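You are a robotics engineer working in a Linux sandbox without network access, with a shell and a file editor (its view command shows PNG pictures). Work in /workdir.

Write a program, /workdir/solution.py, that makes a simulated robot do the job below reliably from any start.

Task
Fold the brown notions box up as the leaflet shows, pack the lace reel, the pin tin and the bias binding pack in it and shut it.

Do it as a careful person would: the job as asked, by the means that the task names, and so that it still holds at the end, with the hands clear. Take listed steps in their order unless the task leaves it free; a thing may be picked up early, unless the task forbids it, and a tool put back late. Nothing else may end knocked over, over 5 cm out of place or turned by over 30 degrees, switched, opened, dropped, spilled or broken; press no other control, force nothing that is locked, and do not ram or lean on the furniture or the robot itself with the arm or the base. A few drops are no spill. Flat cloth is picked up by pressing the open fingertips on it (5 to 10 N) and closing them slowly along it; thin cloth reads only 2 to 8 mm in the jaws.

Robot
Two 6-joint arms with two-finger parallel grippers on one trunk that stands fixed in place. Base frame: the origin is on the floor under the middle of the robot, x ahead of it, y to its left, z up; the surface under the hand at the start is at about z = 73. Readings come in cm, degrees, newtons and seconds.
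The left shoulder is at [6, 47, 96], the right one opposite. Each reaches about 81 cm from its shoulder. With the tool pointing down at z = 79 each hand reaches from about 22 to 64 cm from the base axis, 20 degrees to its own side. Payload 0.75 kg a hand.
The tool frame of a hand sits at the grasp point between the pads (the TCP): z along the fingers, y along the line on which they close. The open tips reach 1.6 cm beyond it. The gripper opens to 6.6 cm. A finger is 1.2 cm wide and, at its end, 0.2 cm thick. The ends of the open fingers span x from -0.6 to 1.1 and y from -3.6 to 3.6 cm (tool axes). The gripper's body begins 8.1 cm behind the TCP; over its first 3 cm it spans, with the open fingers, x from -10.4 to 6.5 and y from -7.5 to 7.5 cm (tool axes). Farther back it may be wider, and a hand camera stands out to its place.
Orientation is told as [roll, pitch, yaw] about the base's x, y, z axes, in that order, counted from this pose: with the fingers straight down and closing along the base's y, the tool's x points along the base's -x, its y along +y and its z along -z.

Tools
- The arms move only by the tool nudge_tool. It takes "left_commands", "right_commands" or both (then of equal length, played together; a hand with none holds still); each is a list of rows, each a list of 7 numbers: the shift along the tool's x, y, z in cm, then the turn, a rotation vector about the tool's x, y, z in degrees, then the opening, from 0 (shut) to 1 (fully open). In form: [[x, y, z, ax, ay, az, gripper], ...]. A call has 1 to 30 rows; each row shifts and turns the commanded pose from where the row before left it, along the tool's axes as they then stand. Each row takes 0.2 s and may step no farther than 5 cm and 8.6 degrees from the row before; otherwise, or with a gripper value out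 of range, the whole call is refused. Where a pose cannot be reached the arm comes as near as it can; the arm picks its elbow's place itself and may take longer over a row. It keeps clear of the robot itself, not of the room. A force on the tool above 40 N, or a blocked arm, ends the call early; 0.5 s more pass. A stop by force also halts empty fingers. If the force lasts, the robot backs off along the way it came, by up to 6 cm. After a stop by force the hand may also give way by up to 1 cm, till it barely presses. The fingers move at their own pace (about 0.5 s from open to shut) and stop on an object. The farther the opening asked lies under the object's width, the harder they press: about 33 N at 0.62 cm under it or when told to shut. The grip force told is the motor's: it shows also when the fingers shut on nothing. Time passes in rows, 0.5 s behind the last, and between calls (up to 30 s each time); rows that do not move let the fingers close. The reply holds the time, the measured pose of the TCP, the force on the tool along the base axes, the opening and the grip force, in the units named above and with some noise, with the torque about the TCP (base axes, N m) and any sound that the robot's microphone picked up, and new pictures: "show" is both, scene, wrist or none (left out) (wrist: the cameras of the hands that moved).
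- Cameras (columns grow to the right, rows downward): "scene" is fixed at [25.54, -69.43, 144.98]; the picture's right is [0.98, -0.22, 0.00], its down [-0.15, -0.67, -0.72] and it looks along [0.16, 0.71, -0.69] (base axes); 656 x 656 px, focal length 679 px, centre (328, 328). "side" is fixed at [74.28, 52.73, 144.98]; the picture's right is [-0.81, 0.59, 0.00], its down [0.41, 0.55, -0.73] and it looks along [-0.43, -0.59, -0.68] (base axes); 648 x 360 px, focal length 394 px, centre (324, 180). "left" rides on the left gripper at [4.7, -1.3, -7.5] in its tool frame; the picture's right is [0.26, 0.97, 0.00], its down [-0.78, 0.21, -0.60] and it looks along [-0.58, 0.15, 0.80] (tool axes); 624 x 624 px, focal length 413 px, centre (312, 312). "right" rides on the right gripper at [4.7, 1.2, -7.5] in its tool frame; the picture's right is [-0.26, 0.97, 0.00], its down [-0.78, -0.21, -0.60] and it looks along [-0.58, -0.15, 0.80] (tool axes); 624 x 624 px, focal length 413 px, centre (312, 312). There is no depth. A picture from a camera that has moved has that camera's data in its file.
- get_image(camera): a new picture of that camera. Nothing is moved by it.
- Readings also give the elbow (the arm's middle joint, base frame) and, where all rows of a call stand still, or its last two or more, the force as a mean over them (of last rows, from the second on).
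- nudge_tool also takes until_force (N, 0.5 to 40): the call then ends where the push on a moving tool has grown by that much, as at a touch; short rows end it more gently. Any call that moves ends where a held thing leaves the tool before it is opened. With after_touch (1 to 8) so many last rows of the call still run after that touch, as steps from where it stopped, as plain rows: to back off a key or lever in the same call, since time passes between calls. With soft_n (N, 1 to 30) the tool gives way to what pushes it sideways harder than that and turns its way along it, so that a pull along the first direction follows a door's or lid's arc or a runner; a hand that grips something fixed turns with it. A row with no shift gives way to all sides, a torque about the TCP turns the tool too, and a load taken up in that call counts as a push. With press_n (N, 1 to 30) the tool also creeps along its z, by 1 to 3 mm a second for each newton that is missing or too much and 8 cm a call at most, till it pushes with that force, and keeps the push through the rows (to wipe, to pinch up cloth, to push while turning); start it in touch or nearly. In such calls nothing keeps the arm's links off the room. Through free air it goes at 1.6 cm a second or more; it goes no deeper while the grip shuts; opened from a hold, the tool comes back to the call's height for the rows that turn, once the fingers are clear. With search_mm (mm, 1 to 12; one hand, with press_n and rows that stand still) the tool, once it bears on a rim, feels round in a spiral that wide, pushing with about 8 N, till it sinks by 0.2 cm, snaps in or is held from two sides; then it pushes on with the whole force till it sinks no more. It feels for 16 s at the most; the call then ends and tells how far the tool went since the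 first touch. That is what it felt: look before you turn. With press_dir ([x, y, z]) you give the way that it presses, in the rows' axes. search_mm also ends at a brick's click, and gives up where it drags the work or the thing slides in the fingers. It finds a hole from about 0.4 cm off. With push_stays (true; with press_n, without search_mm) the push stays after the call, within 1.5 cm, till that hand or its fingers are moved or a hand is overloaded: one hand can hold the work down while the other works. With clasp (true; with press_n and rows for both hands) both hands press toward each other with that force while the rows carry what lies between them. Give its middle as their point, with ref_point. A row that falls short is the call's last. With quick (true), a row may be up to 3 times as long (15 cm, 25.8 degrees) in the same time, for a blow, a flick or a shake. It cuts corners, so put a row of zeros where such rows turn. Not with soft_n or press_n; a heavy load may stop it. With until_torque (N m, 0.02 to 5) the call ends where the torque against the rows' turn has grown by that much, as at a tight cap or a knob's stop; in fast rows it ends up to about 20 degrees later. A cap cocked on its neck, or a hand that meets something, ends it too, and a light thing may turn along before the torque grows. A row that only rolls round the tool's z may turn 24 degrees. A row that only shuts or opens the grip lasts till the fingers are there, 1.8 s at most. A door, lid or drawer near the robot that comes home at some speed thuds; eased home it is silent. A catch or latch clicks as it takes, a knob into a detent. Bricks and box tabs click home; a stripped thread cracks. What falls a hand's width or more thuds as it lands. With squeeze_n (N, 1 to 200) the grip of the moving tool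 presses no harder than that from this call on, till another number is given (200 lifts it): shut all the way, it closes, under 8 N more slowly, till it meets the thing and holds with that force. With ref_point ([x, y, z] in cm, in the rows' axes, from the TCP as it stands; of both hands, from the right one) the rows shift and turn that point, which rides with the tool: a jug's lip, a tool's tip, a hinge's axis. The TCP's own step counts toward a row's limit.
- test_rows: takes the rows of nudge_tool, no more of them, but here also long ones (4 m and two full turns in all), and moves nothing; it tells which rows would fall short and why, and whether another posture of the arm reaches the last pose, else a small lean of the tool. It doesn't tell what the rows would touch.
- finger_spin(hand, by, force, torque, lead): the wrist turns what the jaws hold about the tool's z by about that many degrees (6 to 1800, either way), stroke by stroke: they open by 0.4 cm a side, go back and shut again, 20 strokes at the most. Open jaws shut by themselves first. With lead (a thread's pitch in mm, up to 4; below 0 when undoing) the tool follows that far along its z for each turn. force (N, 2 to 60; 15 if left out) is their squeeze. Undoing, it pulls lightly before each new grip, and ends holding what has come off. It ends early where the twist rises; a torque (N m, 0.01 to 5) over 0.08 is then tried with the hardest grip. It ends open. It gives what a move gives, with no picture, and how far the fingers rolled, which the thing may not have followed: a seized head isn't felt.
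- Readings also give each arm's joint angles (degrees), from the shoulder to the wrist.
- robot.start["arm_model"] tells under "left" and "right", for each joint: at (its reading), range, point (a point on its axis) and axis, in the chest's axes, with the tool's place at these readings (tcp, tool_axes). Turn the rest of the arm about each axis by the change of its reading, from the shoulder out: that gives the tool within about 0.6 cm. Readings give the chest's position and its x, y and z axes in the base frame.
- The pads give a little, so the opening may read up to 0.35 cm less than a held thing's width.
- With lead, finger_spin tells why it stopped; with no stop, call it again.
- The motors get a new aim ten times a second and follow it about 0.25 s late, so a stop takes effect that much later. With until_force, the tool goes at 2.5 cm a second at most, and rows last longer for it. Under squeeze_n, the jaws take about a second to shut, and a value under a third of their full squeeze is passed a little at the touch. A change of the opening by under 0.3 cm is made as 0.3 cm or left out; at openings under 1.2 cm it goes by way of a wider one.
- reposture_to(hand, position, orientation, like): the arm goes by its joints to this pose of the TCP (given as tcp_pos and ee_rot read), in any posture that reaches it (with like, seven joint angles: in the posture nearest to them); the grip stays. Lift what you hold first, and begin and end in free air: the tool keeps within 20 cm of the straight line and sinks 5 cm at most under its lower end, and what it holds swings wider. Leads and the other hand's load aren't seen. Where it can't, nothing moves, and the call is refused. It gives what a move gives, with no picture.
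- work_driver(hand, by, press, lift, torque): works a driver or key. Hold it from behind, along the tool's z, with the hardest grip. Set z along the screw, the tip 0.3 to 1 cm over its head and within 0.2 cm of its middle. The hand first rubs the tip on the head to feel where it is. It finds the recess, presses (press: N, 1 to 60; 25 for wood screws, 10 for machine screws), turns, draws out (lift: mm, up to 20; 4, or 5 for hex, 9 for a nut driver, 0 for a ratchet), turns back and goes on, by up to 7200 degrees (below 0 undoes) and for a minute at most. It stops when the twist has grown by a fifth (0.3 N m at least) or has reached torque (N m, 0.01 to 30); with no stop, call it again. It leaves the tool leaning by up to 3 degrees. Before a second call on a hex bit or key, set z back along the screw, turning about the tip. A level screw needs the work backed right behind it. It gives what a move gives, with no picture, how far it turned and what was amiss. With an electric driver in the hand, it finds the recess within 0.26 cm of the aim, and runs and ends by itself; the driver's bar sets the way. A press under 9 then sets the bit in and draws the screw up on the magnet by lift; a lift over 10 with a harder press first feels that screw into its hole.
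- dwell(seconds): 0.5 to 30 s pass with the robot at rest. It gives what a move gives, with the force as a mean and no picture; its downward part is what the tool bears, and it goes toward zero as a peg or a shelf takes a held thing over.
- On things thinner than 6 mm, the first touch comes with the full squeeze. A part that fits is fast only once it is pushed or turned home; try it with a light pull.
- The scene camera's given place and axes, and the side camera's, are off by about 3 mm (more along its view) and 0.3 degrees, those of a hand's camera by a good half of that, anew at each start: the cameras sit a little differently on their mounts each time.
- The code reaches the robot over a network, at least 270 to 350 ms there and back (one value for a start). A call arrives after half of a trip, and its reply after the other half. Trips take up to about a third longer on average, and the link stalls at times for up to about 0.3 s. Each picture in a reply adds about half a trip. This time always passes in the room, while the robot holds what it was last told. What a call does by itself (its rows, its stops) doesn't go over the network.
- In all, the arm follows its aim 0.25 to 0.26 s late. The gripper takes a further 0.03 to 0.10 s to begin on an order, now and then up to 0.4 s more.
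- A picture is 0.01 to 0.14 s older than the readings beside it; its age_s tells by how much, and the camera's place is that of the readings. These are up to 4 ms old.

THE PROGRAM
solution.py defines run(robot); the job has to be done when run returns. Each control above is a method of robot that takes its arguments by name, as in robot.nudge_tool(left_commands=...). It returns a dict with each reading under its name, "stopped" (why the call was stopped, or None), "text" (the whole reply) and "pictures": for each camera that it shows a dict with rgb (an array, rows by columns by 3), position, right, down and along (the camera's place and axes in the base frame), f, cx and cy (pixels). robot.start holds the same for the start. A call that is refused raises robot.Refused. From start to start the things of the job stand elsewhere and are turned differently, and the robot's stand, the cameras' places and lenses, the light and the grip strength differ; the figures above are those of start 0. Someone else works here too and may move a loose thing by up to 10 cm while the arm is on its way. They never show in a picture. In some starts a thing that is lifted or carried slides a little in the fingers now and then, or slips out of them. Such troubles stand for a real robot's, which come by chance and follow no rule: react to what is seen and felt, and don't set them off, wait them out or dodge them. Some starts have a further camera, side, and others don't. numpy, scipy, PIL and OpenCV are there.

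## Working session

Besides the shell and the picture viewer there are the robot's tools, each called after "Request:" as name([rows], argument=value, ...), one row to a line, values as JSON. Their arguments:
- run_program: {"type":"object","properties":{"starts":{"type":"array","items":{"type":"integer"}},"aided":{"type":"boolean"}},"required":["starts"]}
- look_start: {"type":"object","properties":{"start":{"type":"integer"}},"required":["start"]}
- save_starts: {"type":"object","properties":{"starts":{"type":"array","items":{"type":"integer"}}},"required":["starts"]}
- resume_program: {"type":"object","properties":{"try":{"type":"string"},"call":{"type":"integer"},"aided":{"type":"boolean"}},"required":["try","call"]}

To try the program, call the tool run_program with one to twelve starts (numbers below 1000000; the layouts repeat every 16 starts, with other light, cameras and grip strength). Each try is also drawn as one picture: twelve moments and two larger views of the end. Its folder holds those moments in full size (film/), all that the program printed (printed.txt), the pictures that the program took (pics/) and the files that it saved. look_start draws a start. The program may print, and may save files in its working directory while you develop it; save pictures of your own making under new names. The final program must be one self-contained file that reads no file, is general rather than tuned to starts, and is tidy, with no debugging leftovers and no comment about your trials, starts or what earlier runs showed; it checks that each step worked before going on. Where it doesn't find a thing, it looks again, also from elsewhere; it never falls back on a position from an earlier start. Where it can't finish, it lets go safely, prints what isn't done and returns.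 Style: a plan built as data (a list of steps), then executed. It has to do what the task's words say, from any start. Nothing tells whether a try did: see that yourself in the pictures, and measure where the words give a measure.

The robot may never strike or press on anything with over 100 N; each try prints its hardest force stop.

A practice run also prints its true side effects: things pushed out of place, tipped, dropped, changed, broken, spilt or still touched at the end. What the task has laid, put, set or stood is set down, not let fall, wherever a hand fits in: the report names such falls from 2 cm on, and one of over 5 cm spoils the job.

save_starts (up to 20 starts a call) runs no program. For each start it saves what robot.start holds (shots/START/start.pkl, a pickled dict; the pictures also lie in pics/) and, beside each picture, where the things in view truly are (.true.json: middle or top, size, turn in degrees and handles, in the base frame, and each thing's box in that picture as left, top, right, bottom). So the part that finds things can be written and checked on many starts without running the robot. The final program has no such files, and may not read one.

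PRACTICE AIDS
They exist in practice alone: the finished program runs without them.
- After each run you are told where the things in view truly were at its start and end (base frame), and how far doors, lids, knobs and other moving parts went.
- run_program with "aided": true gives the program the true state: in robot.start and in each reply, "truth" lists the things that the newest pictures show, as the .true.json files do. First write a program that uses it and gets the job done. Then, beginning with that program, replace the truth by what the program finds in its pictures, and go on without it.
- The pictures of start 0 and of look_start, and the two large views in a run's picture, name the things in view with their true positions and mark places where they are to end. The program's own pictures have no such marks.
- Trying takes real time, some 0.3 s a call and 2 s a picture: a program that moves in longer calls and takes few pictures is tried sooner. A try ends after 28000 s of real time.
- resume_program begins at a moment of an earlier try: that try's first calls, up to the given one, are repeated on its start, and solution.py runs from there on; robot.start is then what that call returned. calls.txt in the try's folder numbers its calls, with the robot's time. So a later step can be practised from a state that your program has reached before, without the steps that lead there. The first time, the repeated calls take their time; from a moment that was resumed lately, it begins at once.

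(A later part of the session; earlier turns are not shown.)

```bash
cd /workdir; head -22 runs/111_start6/printed.txt | cut -c1-190; awk '$1>=276 && $1<=308' runs/111_start6/trace.txt | cut -c1-150
```

```text
  244 FW=35.5 WT=33.9 IW=25.1 RF=79.8 LF=78.8 RS=77.4 37.4 11.5 73.2  r [-2.  29.2  4.9][ 2.3 24.3  4.9] F=[ 0.  0. -7.] g=0
  250 FW=35.5 WT=33.9 IW=25.1 RF=79.8 LF=78.8 RS=77.4 LS=78.1 RB=82.9 LB=82.6 37.4 11.5 73.2  r [-3.2  2.9  6.7][3.4 2.9 6.7] F=[-6. -6.  5.] g=0
  252 FW=35.5 WT=33.9 IW=25.1 RF=79.8 LF=78.8 RS=82.7 LS=81.6 RB=84.5 LB=84.5 37.4 11.5 73.1  r [-2.4  2.7  4.8][2.6 2.7 4.8] F=[-5. -6. 15.] g=0
  254 FW=34.6 WT=33.9 IW=25.1 RF=80.3 LF=78.9 RS=86.2 LS=85.2 RB=84.5 LB=84.1 37.4 11.6 73.1  r [-2.1  2.7  4.5][2.3 2.7 4.6] F=[-5. -7. 23.] g=0
  261 FW=41.3 WT=34.1 IW=30.3 RF=82.4 LF=81.2 RS=86.4 LS=85.3 RB=84.8 LB=84.2 37.4 11.6 73.1  l [ -5.3 -10.    7.4][ -5.3 -15.    3.2] F=[-8.  2.  4.] g=0
  263 FW=46.5 WT=36.1 IW=31.9 RF=83.6 LF=82.6 RS=86.4 LS=85.4 RB=84.8 LB=84.2 37.4 11.6 73.1  l [-5.3 -9.   7.5][ -5.3 -13.9   3.2] F=[-7.  2.  3.] g=0
  265 FW=57.9 WT=41.6 IW=36.7 RF=85.5 LF=84.9 RS=86.5 LS=85.5 RB=84.9 LB=84.2 37.4 11.6 73.1  l [-5.2 -6.6  7.4][-5.2 -9.4  2.5] F=[-7.  2.  5.] g=0
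  267 FW=77.1 WT=37.7 IW=34.4 RF=88.1 LF=87.9 RS=86.6 LS=85.6 RB=84.9 LB=84.3 37.5 11.6 73.1  l [-5.3 -4.8  7.1][-5.2 -7.8  3.3] F=[-1.  3. -6.] g=1
  269 FW=86.4 WT=40.5 IW=34.7 RF=89.2 LF=89.1 RS=86.6 LS=85.7 RB=84.9 LB=84.3 37.5 11.6 73.1  l [-5.3 -3.5  6.5][-5.3 -7.2  3.4] F=[-1.  3. -5.] g=1
  271 FW=90.2 WT=50.5 IW=44.0 RF=91.2 LF=92.2 RS=86.7 LS=85.8 RB=84.9 LB=84.3 37.5 11.6 73.1  l [-5.2 -2.8  5.1][-5.2 -7.   3.5] F=[-8.  6.  5.] g=0
  273 FW=90.6 WT=62.5 IW=61.3 RF=92.9 LF=94.0 RS=86.9 LS=86.2 RB=84.8 LB=84.2 37.5 11.6 73.1  l [-5.2 -3.   3.1][-5.2 -6.9  3.1] F=[-6.  7.  6.] g=1
  275 FW=90.6 WT=62.6 IW=61.2 RF=92.9 LF=94.0 RS=86.9 LS=86.3 RB=84.9 LB=84.1 37.5 11.6 73.1  l [-5.2 -3.   3.1][-5.2 -6.9  3.1] F=[-6.  6.  6.] g=1
  277 FW=90.6 WT=65.6 IW=78.1 RF=92.9 LF=92.9 RS=87.2 LS=87.1 RB=85.3 LB=85.1 37.5 11.5 73.1  l [-5.5 -4.   2.5][-5.5 -6.8  2.5] F=[ 0.  2. 11.] g=4
  279 FW=88.2 WT=62.8 IW=91.8 RF=89.4 LF=89.4 RS=87.1 LS=87.1 RB=86.5 LB=87.5 37.6 11.4 73.1  l [-5.4 -4.3  2. ][-5.5 -6.7  2. ] F=[ 4. -3.  1.] g=2
  281 FW=88.1 WT=62.8 IW=91.7 RF=89.5 LF=89.5 RS=88.4 LS=88.7 RB=85.4 LB=86.5 37.6 11.4 73.1  r [-2.3  2.7  4.4][2.2 2.7 4.5] F=[-3. -4. 14.] g=0
  283 FW=90.1 WT=67.2 IW=112.7 RF=89.7 LF=89.7 RS=88.9 LS=89.3 RB=87.0 LB=89.8 37.7 11.1 73.1  l [-5.7 -5.4  2. ][-5.7 -6.3  2. ] F=[ 11. -11.  -2.] g=10
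  285 FW=90.1 WT=67.2 IW=112.7 RF=89.7 LF=89.7 RS=88.9 LS=89.2 RB=86.9 LB=89.6 37.7 11.2 73.1  l [-5.7 -5.4  2. ][-5.7 -6.3  2. ] F=[ 9. -9. -2.] g=10
242:roll the inner wall over #285 t=560 [ 37.4  11.2 182.5] [-0.3  0.   1.5] LS=89/89 RS=89/89 LF=89/90 RF=89/90 LB=82/90! RB=82/87! FW=90/90 WT=70/67 IW=110/113
  290 FW=90.2 WT=66.4 IW=113.4 RF=89.7 LF=89.7 RS=88.7 LS=89.0 RB=82.9 LB=82.7 38.8 6.8 73.6  l [-5.9 -6.   2.6][-5.9 -6.8  2.5] F=[-10.   8.   2.] g=10
  292 FW=90.2 WT=66.4 IW=113.5 RF=89.7 LF=89.7 RS=88.7 LS=89.0 RB=82.9 LB=82.7 38.6 6.9 73.2  l [-5.6 -6.1  2. ][-5.6 -7.   2. ] F=[-7.  7.  3.] g=10
  298 FW=90.2 WT=66.4 IW=113.5 RF=89.7 LF=89.7 RS=88.7 LS=89.0 RB=82.9 LB=82.7 38.6 6.9 73.2  r [ 6.1 -8.2  5.7] F=[-3. -8.  5.] g=21
  300 FW=90.2 WT=66.4 IW=113.5 RF=89.7 LF=89.7 RS=88.7 LS=89.0 RB=82.9 LB=82.7 38.6 6.9 73.2  l [-5.1 -5.8  2. ][-5.1 -6.7  2. ] F=[-4.  4.  3.] g=10
276 roll the inner l rows=6 pn= tip=[42.67 16.83 75.65] off=[ 0.02 -0.4   0.7 ] rot=[-0.2 -0.5 -0.6] F=[ 0.  2. 11.] w=2.81 g=4.2  
278 roll the inner l rows=1 pn= tip=[42.61 16.96 75.17] off=[-0.04 -0.26  0.21] rot=[-0.3 -0.3 -0.6] F=[ 4. -3.  1.] w=2.43 g=1.6 stopped in row 1 (le
280 roll the inner r rows=2 pn= tip=[37.54  8.54 77.58] off=[-0.01  0.06 -0.16] rot=[ 0.2  0.8 -0.3] F=[-3. -4. 14.] w=4.54 g=0.1  
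282 roll the inner l rows=6 pn= tip=[42.83 17.3  75.14] off=[ 0.21 -0.74  0.29] rot=[-0.6 -0.7 -0.9] F=[ 11. -11.  -2.] w=0.87 g=9.8  
284 roll the inner l rows=4 pn= tip=[42.8  17.34 75.15] off=[ 0.18 -0.71  0.3 ] rot=[-0.6 -0.7 -0.9] F=[ 9. -9. -2.] w=0.87 g=10.5  
286 lock the tabs r rows=6 pn= tip=[37.78  8.72 83.06] off=[0.23 0.24 1.04] rot=[ 0.6 -0.8  0.2] F=[ 8.  9. -9.] w=4.81 g=0.2  
287 lock the tabs r rows=0 pn= tip=[37.59  8.49 81.95] off=[ 0.04  0.02 -0.05] rot=[-0.1 -0.1  0.1] F=[2. 2. 3.] w=4.81 g=0.0  
288 lock the tabs r rows=5 pn= tip=[31.04 -1.58 83.88] off=[ 0.06 -0.05 -0.1 ] rot=[-0.5  0.1  0.3] F=[ 6.  5. -7.] w=4.81 g=0.1  
289 lock the tabs l rows=6 pn= tip=[43.85 12.9  75.7 ] off=[ 0.33 -0.18  0.85] rot=[-0.7 -0.8 -0. ] F=[-10.   8.   2.] w=0.87 g=10.1  
291 lock the tabs l rows=2 pn= tip=[43.65 13.04 75.19] off=[ 0.14 -0.05  0.34] rot=[-0.1 -0.2  0.1] F=[-7.  7.  3.] w=0.87 g=10.5  
293 lock the tabs r rows=6 pn= tip=[31.78  4.4  83.8 ] off=[-0.41 -4.27  0.03] rot=[  1.8 -11.4  12.4] F=[-6. -7.  3.] w=6.59 g=0.2  
294 lock the tabs r rows=5 pn= tip=[32.17  8.53 83.6 ] off=[-0.16 -0.1  -0.1 ] rot=[-0.1  0.3 -0.1] F=[-4. -7.  4.] w=6.59 g=0.0  
296 lock the tabs r rows=6 pn= tip=[32.58 13.57 82.74] off=[-0.14 -1.33  3.74] rot=[-0.4 -0.  -0.1] F=[-4. -9.  5.] w=0.0 g=21.8  
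297 lock the tabs r rows=5 pn= tip=[32.47 14.89 78.85] off=[-0.24 -0.02 -0.15] rot=[-0.1  0.1  0.2] F=[-3. -8.  5.] w=0.0 g=21.2  
299 lock the tabs l rows=4 pn= tip=[43.68 13.01 75.18] off=[ 0.17 -0.09  0.33] rot=[-0.1 -0.1  0.1] F=[-4.  4.  3.] w=0.87 g=10.2  
301 lock the tabs r rows=4 pn= tip=[32.53 15.   78.77] off=[-0.17  0.09  0.16] rot=[0.2 0.4 0.2] F=[-4. -7. 19.] w=0.0 g=20.7  
303 lock the tabs r rows=4 pn= tip=[32.54 15.1  78.75] off=[-0.17  0.18  0.14] rot=[0.4 0.6 0.1] F=[ -7. -11.  26.] w=0.0 g=20.6  
305 lock the tabs r rows=4 pn= tip=[32.55 15.06 78.61] off=[-0.16  0.14  0.  ] rot=[0.3 0.7 0.1] F=[ -7. -11.  32.] w=0.0 g=20.7  click, click
307 lock the tabs l rows=5 pn= tip=[43.71 12.98 75.15] off=[ 0.2  -0.12  0.3 ] rot=[-0.1 -0.2 -0. ] F=[ 1.  0. -2.] w=2.49 g=0.0  
```

```bash
cd /workdir && ls && ls src && wc -l src/*
```

```text
build.sh
dev
dev.sh
lib.py
lib0.py
mk.sh
pics
plot.py
runs
sheet.py
shots
solution.py
src
src_108
start0
tmp
00_head.py
10_arm.py
20_box.py
30_vision.py
35_calib.py
37_goods.py
50_job.py
60_goods.py
70_front.py
72_wall.py
80_lid.py
85_shut.py
90_plan.py
dev_log.py
    79 src/00_head.py
   337 src/10_arm.py
   132 src/20_box.py
   303 src/30_vision.py
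    64 src/35_calib.py
   102 src/37_goods.py
   192 src/50_job.py
   164 src/60_goods.py
   293 src/70_front.py
   196 src/72_wall.py
   141 src/80_lid.py
   164 src/85_shut.py
    84 src/90_plan.py
    78 src/dev_log.py
  2329 total
```

```bash
cd /workdir && cat src/00_head.py src/10_arm.py
```

```text
"""Fold the notions box, pack the lace reel, the pin tin and the bias binding pack, and shut it.

The job is the list PLAN at the end of the file. Every step looks at the box with a hand camera,
acts, looks again to check the result, and is repeated if the check fails.

Units are cm, degrees and newtons. The box has its own frame: u across, v from the front wall
toward the lid, z up from the middle of the floor card. Points of a panel are given as they lie in
the flat blank.
"""
import itertools
from collections import namedtuple
from contextlib import suppress
from functools import cached_property, partial

import cv2
import numpy as np
from scipy.spatial import cKDTree
from scipy.spatial.transform import Rotation


class Trouble(Exception):
    """A step did not come out as it should."""


# ---------------------------------------------------------------------------------- geometry

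X, Y, UP = np.eye(3)
TABLE = 73.0


def unit(vector):
    return np.asarray(vector, float) / np.linalg.norm(vector)


def cos(angle):
    return np.cos(np.radians(angle))


def sin(angle):
    return np.sin(np.radians(angle))


def atan(y, x):
    return np.degrees(np.arctan2(y, x))


def wrap(angle):
    return (angle + 180) % 360 - 180


def turn(vector):
    """The rotation matrix of a rotation vector."""
    return cv2.Rodrigues(np.radians(np.asarray(vector, float)))[0]


def turn_of(matrix):
    """The rotation vector of a rotation matrix."""
    return Rotation.from_matrix(matrix).as_rotvec(degrees=True)


def heading(angle):
    return np.array([cos(angle), sin(angle), 0.0])


def grid(*axes):
    """All combinations of the given values, one to a row."""
    return np.stack(np.meshgrid(*axes, indexing="ij"), -1).reshape(-1, len(axes))


def span(half, step):
    """Values from -half to half, zero among them."""
    count = int(half / step)
    return np.arange(-count, count + 1) * step


def outside(corners, points):
    """How far points lie outside the convex hull of the corners, seen from above."""
    hull = cv2.convexHull(np.float32([corner[:2] for corner in corners]))
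    return -np.array([cv2.pointPolygonTest(hull, (float(point[0]), float(point[1])), True) for point in points])


# ---------------------------------------------------------------------------------- the arms

TIP = 1.6  # from the TCP to the fingertips
OPEN = 6.6
ROWS = 30  # to a call
TOOL = 19.97  # from the wrist to the TCP
UPPER_ARM = np.array([5.955, 0, 30])
FOREARM = 30.0
LOWEST = np.array([-175, -104, 20, -175, -105, -175])
HIGHEST = np.array([175, 70, 178, 175, 126, 175])
GIVE = np.array([0.87, 0.26, 0.2, 0.69, 0.33, 8.0])  # degrees that each joint yields to a N m
ERROR_SPREAD = np.r_[[1.5] * 6, [0.2] * 3]  # of the joints' zeros and of the camera's turn on its mount
FINGERS_DOWN = np.diag([-1.0, 1.0, -1.0])
HAND_CORNERS = np.vstack([grid((-3, 3), (-7.7, 7.7), (-7.7, -10.2)), grid((6.6,), (-2.6, 2.6), (-7.4, -9.7)),
                          grid((-11.7,), (-2.3, 2.3), (-9.7, -14.2))])
BODY = 15.0, 83.0  # how far forward and up the robot's platform goes


class Aim(namedtuple("Aim", "position axes width load")):
    """A true pose for the tool, an opening, and the force and torque that the tool will meet there."""

    def shifted(self, shift):
        return self._replace(position=self.position + shift)

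    def raised(self, height):
        return self.shifted(height * UP).free()

    def opened(self, width):
        return self._replace(width=width)

    def free(self):
        return self._replace(load=np.zeros(6))

    def against(self, force, point=None):
        lever = TIP * self.axes[:, 2] if point is None else point - self.position
        return self._replace(load=np.r_[force, np.cross(lever, force)])


def clears_body(aim):
    corners = aim.position + HAND_CORNERS @ aim.axes.T
    return np.linalg.norm(np.maximum(corners[:, ::2] - BODY, 0), axis=1).min() > 2.8


def tool_axes(pointing, closing):
    pointing = unit(pointing)
    closing = unit(closing - pointing * (closing @ pointing))
    return np.column_stack([np.cross(closing, pointing), closing, pointing])


def fingertip(point, axes, width=0.0, finger=0, corner=0.0, force=(0, 0, 0)):
    """The aim that brings one fingertip (finger -1 or 1), or the middle between both, to a point."""
    position = point - axes @ [corner, finger * width / 2, TIP]
    return Aim(position, axes, width, None).against(np.asarray(force, float), point)


def low_corner(axes, down=-UP):
    """Where along the tool's x a fingertip first touches a surface that lies in the given direction."""
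    return 0.6 * np.clip(axes[:, 0] @ down / 0.05, -1, 1)


class Arm:
    """Kinematics and motion of one arm. Its joints are soft and their zeros are off, so every command
    is corrected for the calibrated zeros, for gravity, for friction and for the expected load."""

    def __init__(self, link, name, side):
        self.link, self.name, self.side = link, name, side
        model = link.readings["arm_model"][name]
        self.shoulder = np.round(link.readings["chest position"], 1) + model["point"][1]
        self.signs = np.array([-side, 1, 1, -side, 1, -side])
        self.errors, self.camera_shift = np.zeros(9), np.zeros(3)
        self.opening = min(self.width, OPEN)
        self.steady = self.stale = False
        self.adopt()

    def reading(self, name):
        return self.link.readings[f"{self.name}_{name}"]

    @property
    def width(self):
        return self.reading("width")

    def read_pose(self):
        axes = Rotation.from_euler("xyz", self.reading("ee_rot"), degrees=True).as_matrix() @ FINGERS_DOWN
        return np.array(self.reading("tcp_pos")), axes

    def adopt(self):
        """Take the present pose as the target."""
        self.target, self.command = self.joints(), self.read_pose()
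        self.friction, self.load, self.drifted = np.zeros(6), np.zeros(6), True

    def chain(self, joints):
        waist = turn(UP * joints[0])
        upper = waist @ turn(Y * joints[1])
        elbow = self.shoulder + upper @ UPPER_ARM
        fore = upper @ turn(Y * joints[2])
        wrist = elbow + FOREARM * fore[:, 2]
        rolled = fore @ turn(UP * joints[3])
        tool = rolled @ turn(Y * joints[4]) @ turn(UP * joints[5])
        pivots = np.array([self.shoulder, self.shoulder, elbow, elbow, wrist, wrist])
        axes = np.array([UP, waist[:, 1], waist[:, 1], fore[:, 2], rolled[:, 1], tool[:, 2]])
        return wrist + TOOL * tool[:, 2], tool, pivots, axes

    def forward(self, joints):
        return self.chain(joints)[:2]

    def jacobian(self, joints):
        position, _, pivots, axes = self.chain(joints)
        return np.vstack([np.cross(axes, position - pivots).T, axes.T])

    def stretch(self, aim):
        return np.linalg.norm(aim.position - TOOL * aim.axes[:, 2] - self.shoulder)

    def inverse(self, position, axes, near=None):
        """True joint angles for a pose, or None where it is out of reach."""
        wrist = position - TOOL * axes[:, 2] - self.shoulder
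        upper, offset = np.linalg.norm(UPPER_ARM), atan(UPPER_ARM[0], UPPER_ARM[2])
        bend = (wrist @ wrist - upper ** 2 - FOREARM ** 2) / (2 * upper * FOREARM)
        if abs(bend) > 1:
            return None
        bend = np.degrees(np.arccos(bend))
        waist = atan(wrist[1], wrist[0])
        lift = atan(np.hypot(*wrist[:2]), wrist[2]) - atan(FOREARM * sin(bend), upper + FOREARM * cos(bend)) - offset
        rest = (turn(UP * waist) @ turn(Y * (lift + bend + offset))).T @ axes
        joints = np.array([waist, lift, bend + offset, atan(rest[1, 2], rest[0, 2]),
                           atan(np.hypot(rest[0, 2], rest[1, 2]), rest[2, 2]), atan(rest[2, 1], -rest[2, 0])])
        flipped = wrap(joints * [1, 1, 1, 1, -1, 1] + [0, 0, 0, 180, 0, 180])
        if near is not None and np.abs(flipped - near).sum() < np.abs(joints - near).sum():
            joints = flipped
        return joints if (joints > LOWEST + 1).all() and (joints < HIGHEST - 1).all() else None

    def reaches(self, aims, stretch=57.5):
        """Whether the arm can pass through these aims with some play left in every joint."""
        path = [self.inverse(aim.position, aim.axes) for aim in aims]
        if any(joints is None for joints in path) or max(map(self.stretch, aims)) > stretch \
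                or not all(map(clears_body, aims)):
            return False
        path = np.array(path)
        return bool((path[:, 3:] > [-120, 12, -170]).all() and (path[:, 3:] < [120, 120, 170]).all()
                    and (np.abs(np.diff(path, axis=0)) < 120).all())

    def joints(self):
        """The joint readings, sharpened by the finer reading of the tool's pose."""
        joints = np.array(self.reading("joint angles"), float)[[0, 1, 3, 4, 5, 6]] * self.signs
        position, axes = self.forward(joints)
        read_position, read_axes = self.read_pose()
        slope = np.vstack([self.jacobian(joints) * np.r_[[np.radians(2.5)] * 3, 1, 1, 1][:, None], np.eye(6)])
        misfit = np.r_[2.5 * (read_position - position), turn_of(read_axes @ axes.T), np.zeros(6)]
        return joints + np.linalg.lstsq(slope, misfit, rcond=None)[0]

    def pose(self):
        """Where the tool truly is."""
        return Aim(*self.forward(self.joints() + self.errors[:6]), self.width, np.zeros(6))

    def aim(self):
        """Where the tool is meant to be."""
        return Aim(*self.forward(self.target + self.errors[:6]), self.opening, self.load)

    def solve(self, position, axes, near=None):
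        joints = self.inverse(position, axes, None if near is None else near + self.errors[:6])
        if joints is None:
            raise Trouble(f"the {self.name} hand cannot reach {np.round(position)}")
        return joints - self.errors[:6]

    def ordered_pose(self):
        """The pose to command so that the arm comes to rest at its target."""
        _, tool, pivots, axes = self.chain(self.target)
        masses = ((0.8, (pivots[1] + pivots[2]) / 2), (0.7, (pivots[2] + pivots[4]) / 2),
                  (0.9, pivots[4] + 7 * tool[:, 2]))
        shoulder, elbow = (sum(np.cross(centre - pivots[joint], -0.0981 * mass * UP) @ axes[joint]
                               for mass, centre in masses[joint - 1:]) for joint in (1, 2))
        sag = np.array([0, 0.145 * shoulder, 0.11 * elbow, 0, 0, 0])
        sticking = self.friction * [0.12, 0.35 + 0.055 * abs(shoulder), 0.3, 0.15, 0.2, 0.15]
        yielding = GIVE * (self.jacobian(self.target).T @ self.load) / 100
        return self.forward(self.target - sag + sticking - yielding)

    def advance(self, joints, opening, load):
        if not self.steady:
            self.friction = np.clip(self.friction + (joints - self.target) / 0.12, -1, 1)
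        self.target, self.opening, self.load = joints, opening, load
        return (*self.ordered_pose(), opening)

    def row_to(self, position, axes, opening):
        """The row that takes the command to a pose, or as far toward it as a row may go."""
        old_position, old_axes = self.command
        shift, spin = old_axes.T @ (position - old_position), turn_of(old_axes.T @ axes)
        share = 1 / max(1, np.linalg.norm(shift) / 4.9, np.linalg.norm(spin) / 8.5)
        self.command = old_position + old_axes @ shift * share, old_axes @ turn(spin * share)
        return [*map(float, np.r_[shift, spin] * share), float(np.clip(opening / OPEN, 0, 1))]

    def rows_needed(self, aim, step, spin):
        start = self.aim()
        return max(1, np.linalg.norm(aim.position - start.position) / step,
                   np.linalg.norm(turn_of(start.axes.T @ aim.axes)) / spin,
                   np.linalg.norm((aim.load - start.load)[:3]) / 5)

    def glide(self, aim, count):
        """Commands for a straight move to an aim."""
        start = self.aim()
        spin = turn_of(start.axes.T @ aim.axes)
        return [self.advance(self.solve(start.position + share * (aim.position - start.position),
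                                        start.axes @ turn(share * spin), self.target),
                             aim.width, start.load + share * (aim.load - start.load))
                for share in np.arange(1, count + 1) / count]

    def go(self, *aims, **options):
        return self.link.move({self: aims}, **options)

    def press(self, force, *aims, way=-UP, push_stays=True, **options):
        """Go through the aims while the tool bears with a force."""
        direction = [float(x) for x in aims[len(aims) // 2].axes.T @ way]
        self.drifted = True
        return self.go(*aims, press_n=float(force), press_dir=direction, push_stays=push_stays, **options)

    def home_in(self, aim):
        """Go to an aim and make up for what the readings show to be missing sideways. Gives that correction."""
        shift = np.zeros(3)
        for _ in range(4):
            self.go(*[aim.shifted(shift)] * 2, step=1)
            miss = (aim.position - self.pose().position) * [1, 1, 0]
            if np.linalg.norm(miss) < 0.12:
                break
            shift = shift + 0.8 * miss
        return shift

    def brace(self, way):
        """From now on, allow for the joints' friction as for a motion in this direction."""
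        self.friction, self.steady = np.sign(np.linalg.solve(self.jacobian(self.target), np.r_[way, 0, 0, 0])), True
        self.friction[[0, 3, 5]] = 0

    def settle(self):
        """Set the command afresh, in free air, after it has crept or been reset."""
        self.steady, self.load, self.friction = False, np.zeros(6), np.sign(self.target - self.joints())
        position, axes = self.ordered_pose()
        angles = Rotation.from_matrix(axes @ FINGERS_DOWN).as_euler("xyz", degrees=True)
        self.link.call("reposture_to", hand=self.name, position=position.tolist(), orientation=angles.tolist(),
                       like=np.insert(self.target * self.signs, 2, 0).tolist())
        self.command, self.drifted = (position, axes), False

    def rise(self, height):
        """Lift the fingertips straight up to a height."""
        aim = self.aim()
        self.steady = False
        lift = height - (aim.position + TIP * aim.axes[:, 2])[2]
        if lift > 0.3:
            self.go(aim.free(), self.within_reach(aim.raised(lift)), step=3)
        if self.drifted:
            self.settle()

    def within_reach(self, aim):
        """The aim, drawn in toward the shoulder as far as the arm needs."""
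        inward = unit((self.shoulder - aim.position) * [1, 1, 0])
        while self.stretch(aim) > 59.3 and (self.shoulder - aim.position) @ inward > 10:
            aim = aim.shifted(0.5 * inward)
        return aim

    def travel(self, aim, height=82.0, **options):
        """Rise, swing over by the joints with the fingertips above a height, and come down to the aim."""
        self.rise(height)
        above = self.within_reach(aim.raised(max(0, height - (aim.position + TIP * aim.axes[:, 2])[2])))
        start, goal = self.target, self.solve(above.position, above.axes)
        count = int(max(self.rows_needed(above, 4, 7), np.abs(goal - start).max() / 6)) + 1
        path = []
        for share in np.arange(1, count + 1) / count:
            position, axes = self.forward(start + share * (goal - start) + self.errors[:6])
            lack = max(0, height - (position + TIP * axes[:, 2])[2])
            path.append(self.within_reach(Aim(position + lack * UP, axes, aim.width, np.zeros(6))))
        if np.linalg.norm(above.position - aim.position) > 0.01:
            path.append(aim.free())
        self.go(*path, step=4.5, spin=8, **options)

    def picture(self):
        return View(self.link.call("get_image", camera=self.name)["pictures"][self.name], self)


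class Link:
    """The robot with its two arms and its latest readings."""

    def __init__(self, robot):
        self.robot, self.readings, self.sounds = robot, dict(robot.start), ""
        self.arms = [Arm(self, "left", 1), Arm(self, "right", -1)]

    def call(self, control, **arguments):
        try:
            reply = getattr(self.robot, control)(**arguments)
        except self.robot.Refused as refusal:
            for arm in self.arms:
                arm.drifted = True
            raise Trouble(f"{control} was refused: {refusal}") from refusal
        self.readings.update(reply)
        self.sounds += reply.get("heard") or ""
        return reply

    def fixed_views(self):
        names = [name for name in self.robot.start["pictures"] if name not in ("left", "right")]
        return [View(self.call("get_image", camera=name)["pictures"][name]) for name in names]

    def move(self, ways, step=2.5, spin=5.0, **options):
        """Take one or both arms through their aims, in step with each other."""
        commands = {arm: [] for arm in ways}
        try:
            for index in range(max(map(len, ways.values()))):
                aims = {arm: way[min(index, len(way) - 1)] for arm, way in ways.items()}
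                count = int(np.ceil(max(arm.rows_needed(aim, step, spin) for arm, aim in aims.items()) - 1e-3))
                for arm, aim in aims.items():
                    commands[arm] += arm.glide(aim, count)
        except Trouble:
            for arm in ways:
                arm.target, arm.load, arm.drifted = arm.joints(), np.zeros(6), True
            raise
        done, total = 0, len(next(iter(commands.values())))
        while done < total:
            self.restore([arm for arm in self.arms if arm not in ways])
            reply = self.call("nudge_tool", **options, **{
                f"{arm.name}_commands": [arm.row_to(*command) for command in planned[done:done + ROWS]]
                for arm, planned in commands.items()})
            stopped = reply["stopped"] or ""
            if stopped:
                for arm in self.arms:
                    arm.command, arm.drifted, arm.stale = arm.read_pose(), True, arm not in ways
            if "left the tool" in stopped:
                done += int(stopped.split("row ")[1].split()[0])
            elif stopped or "out of reach" in reply["text"]:
                for arm in ways:
                    arm.adopt()
                raise Trouble(stopped or "an arm fell short of its aim")
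            else:
                done += ROWS

    def restore(self, arms):
        """A stop resets both commands; give an idle arm its own back, so that it goes on holding."""
        for arm in arms:
            if arm.stale:
                arm.stale = False
                command = (*arm.ordered_pose(), arm.opening)
                self.call("nudge_tool", **{f"{arm.name}_commands": [arm.row_to(*command) for _ in range(2)]})
```

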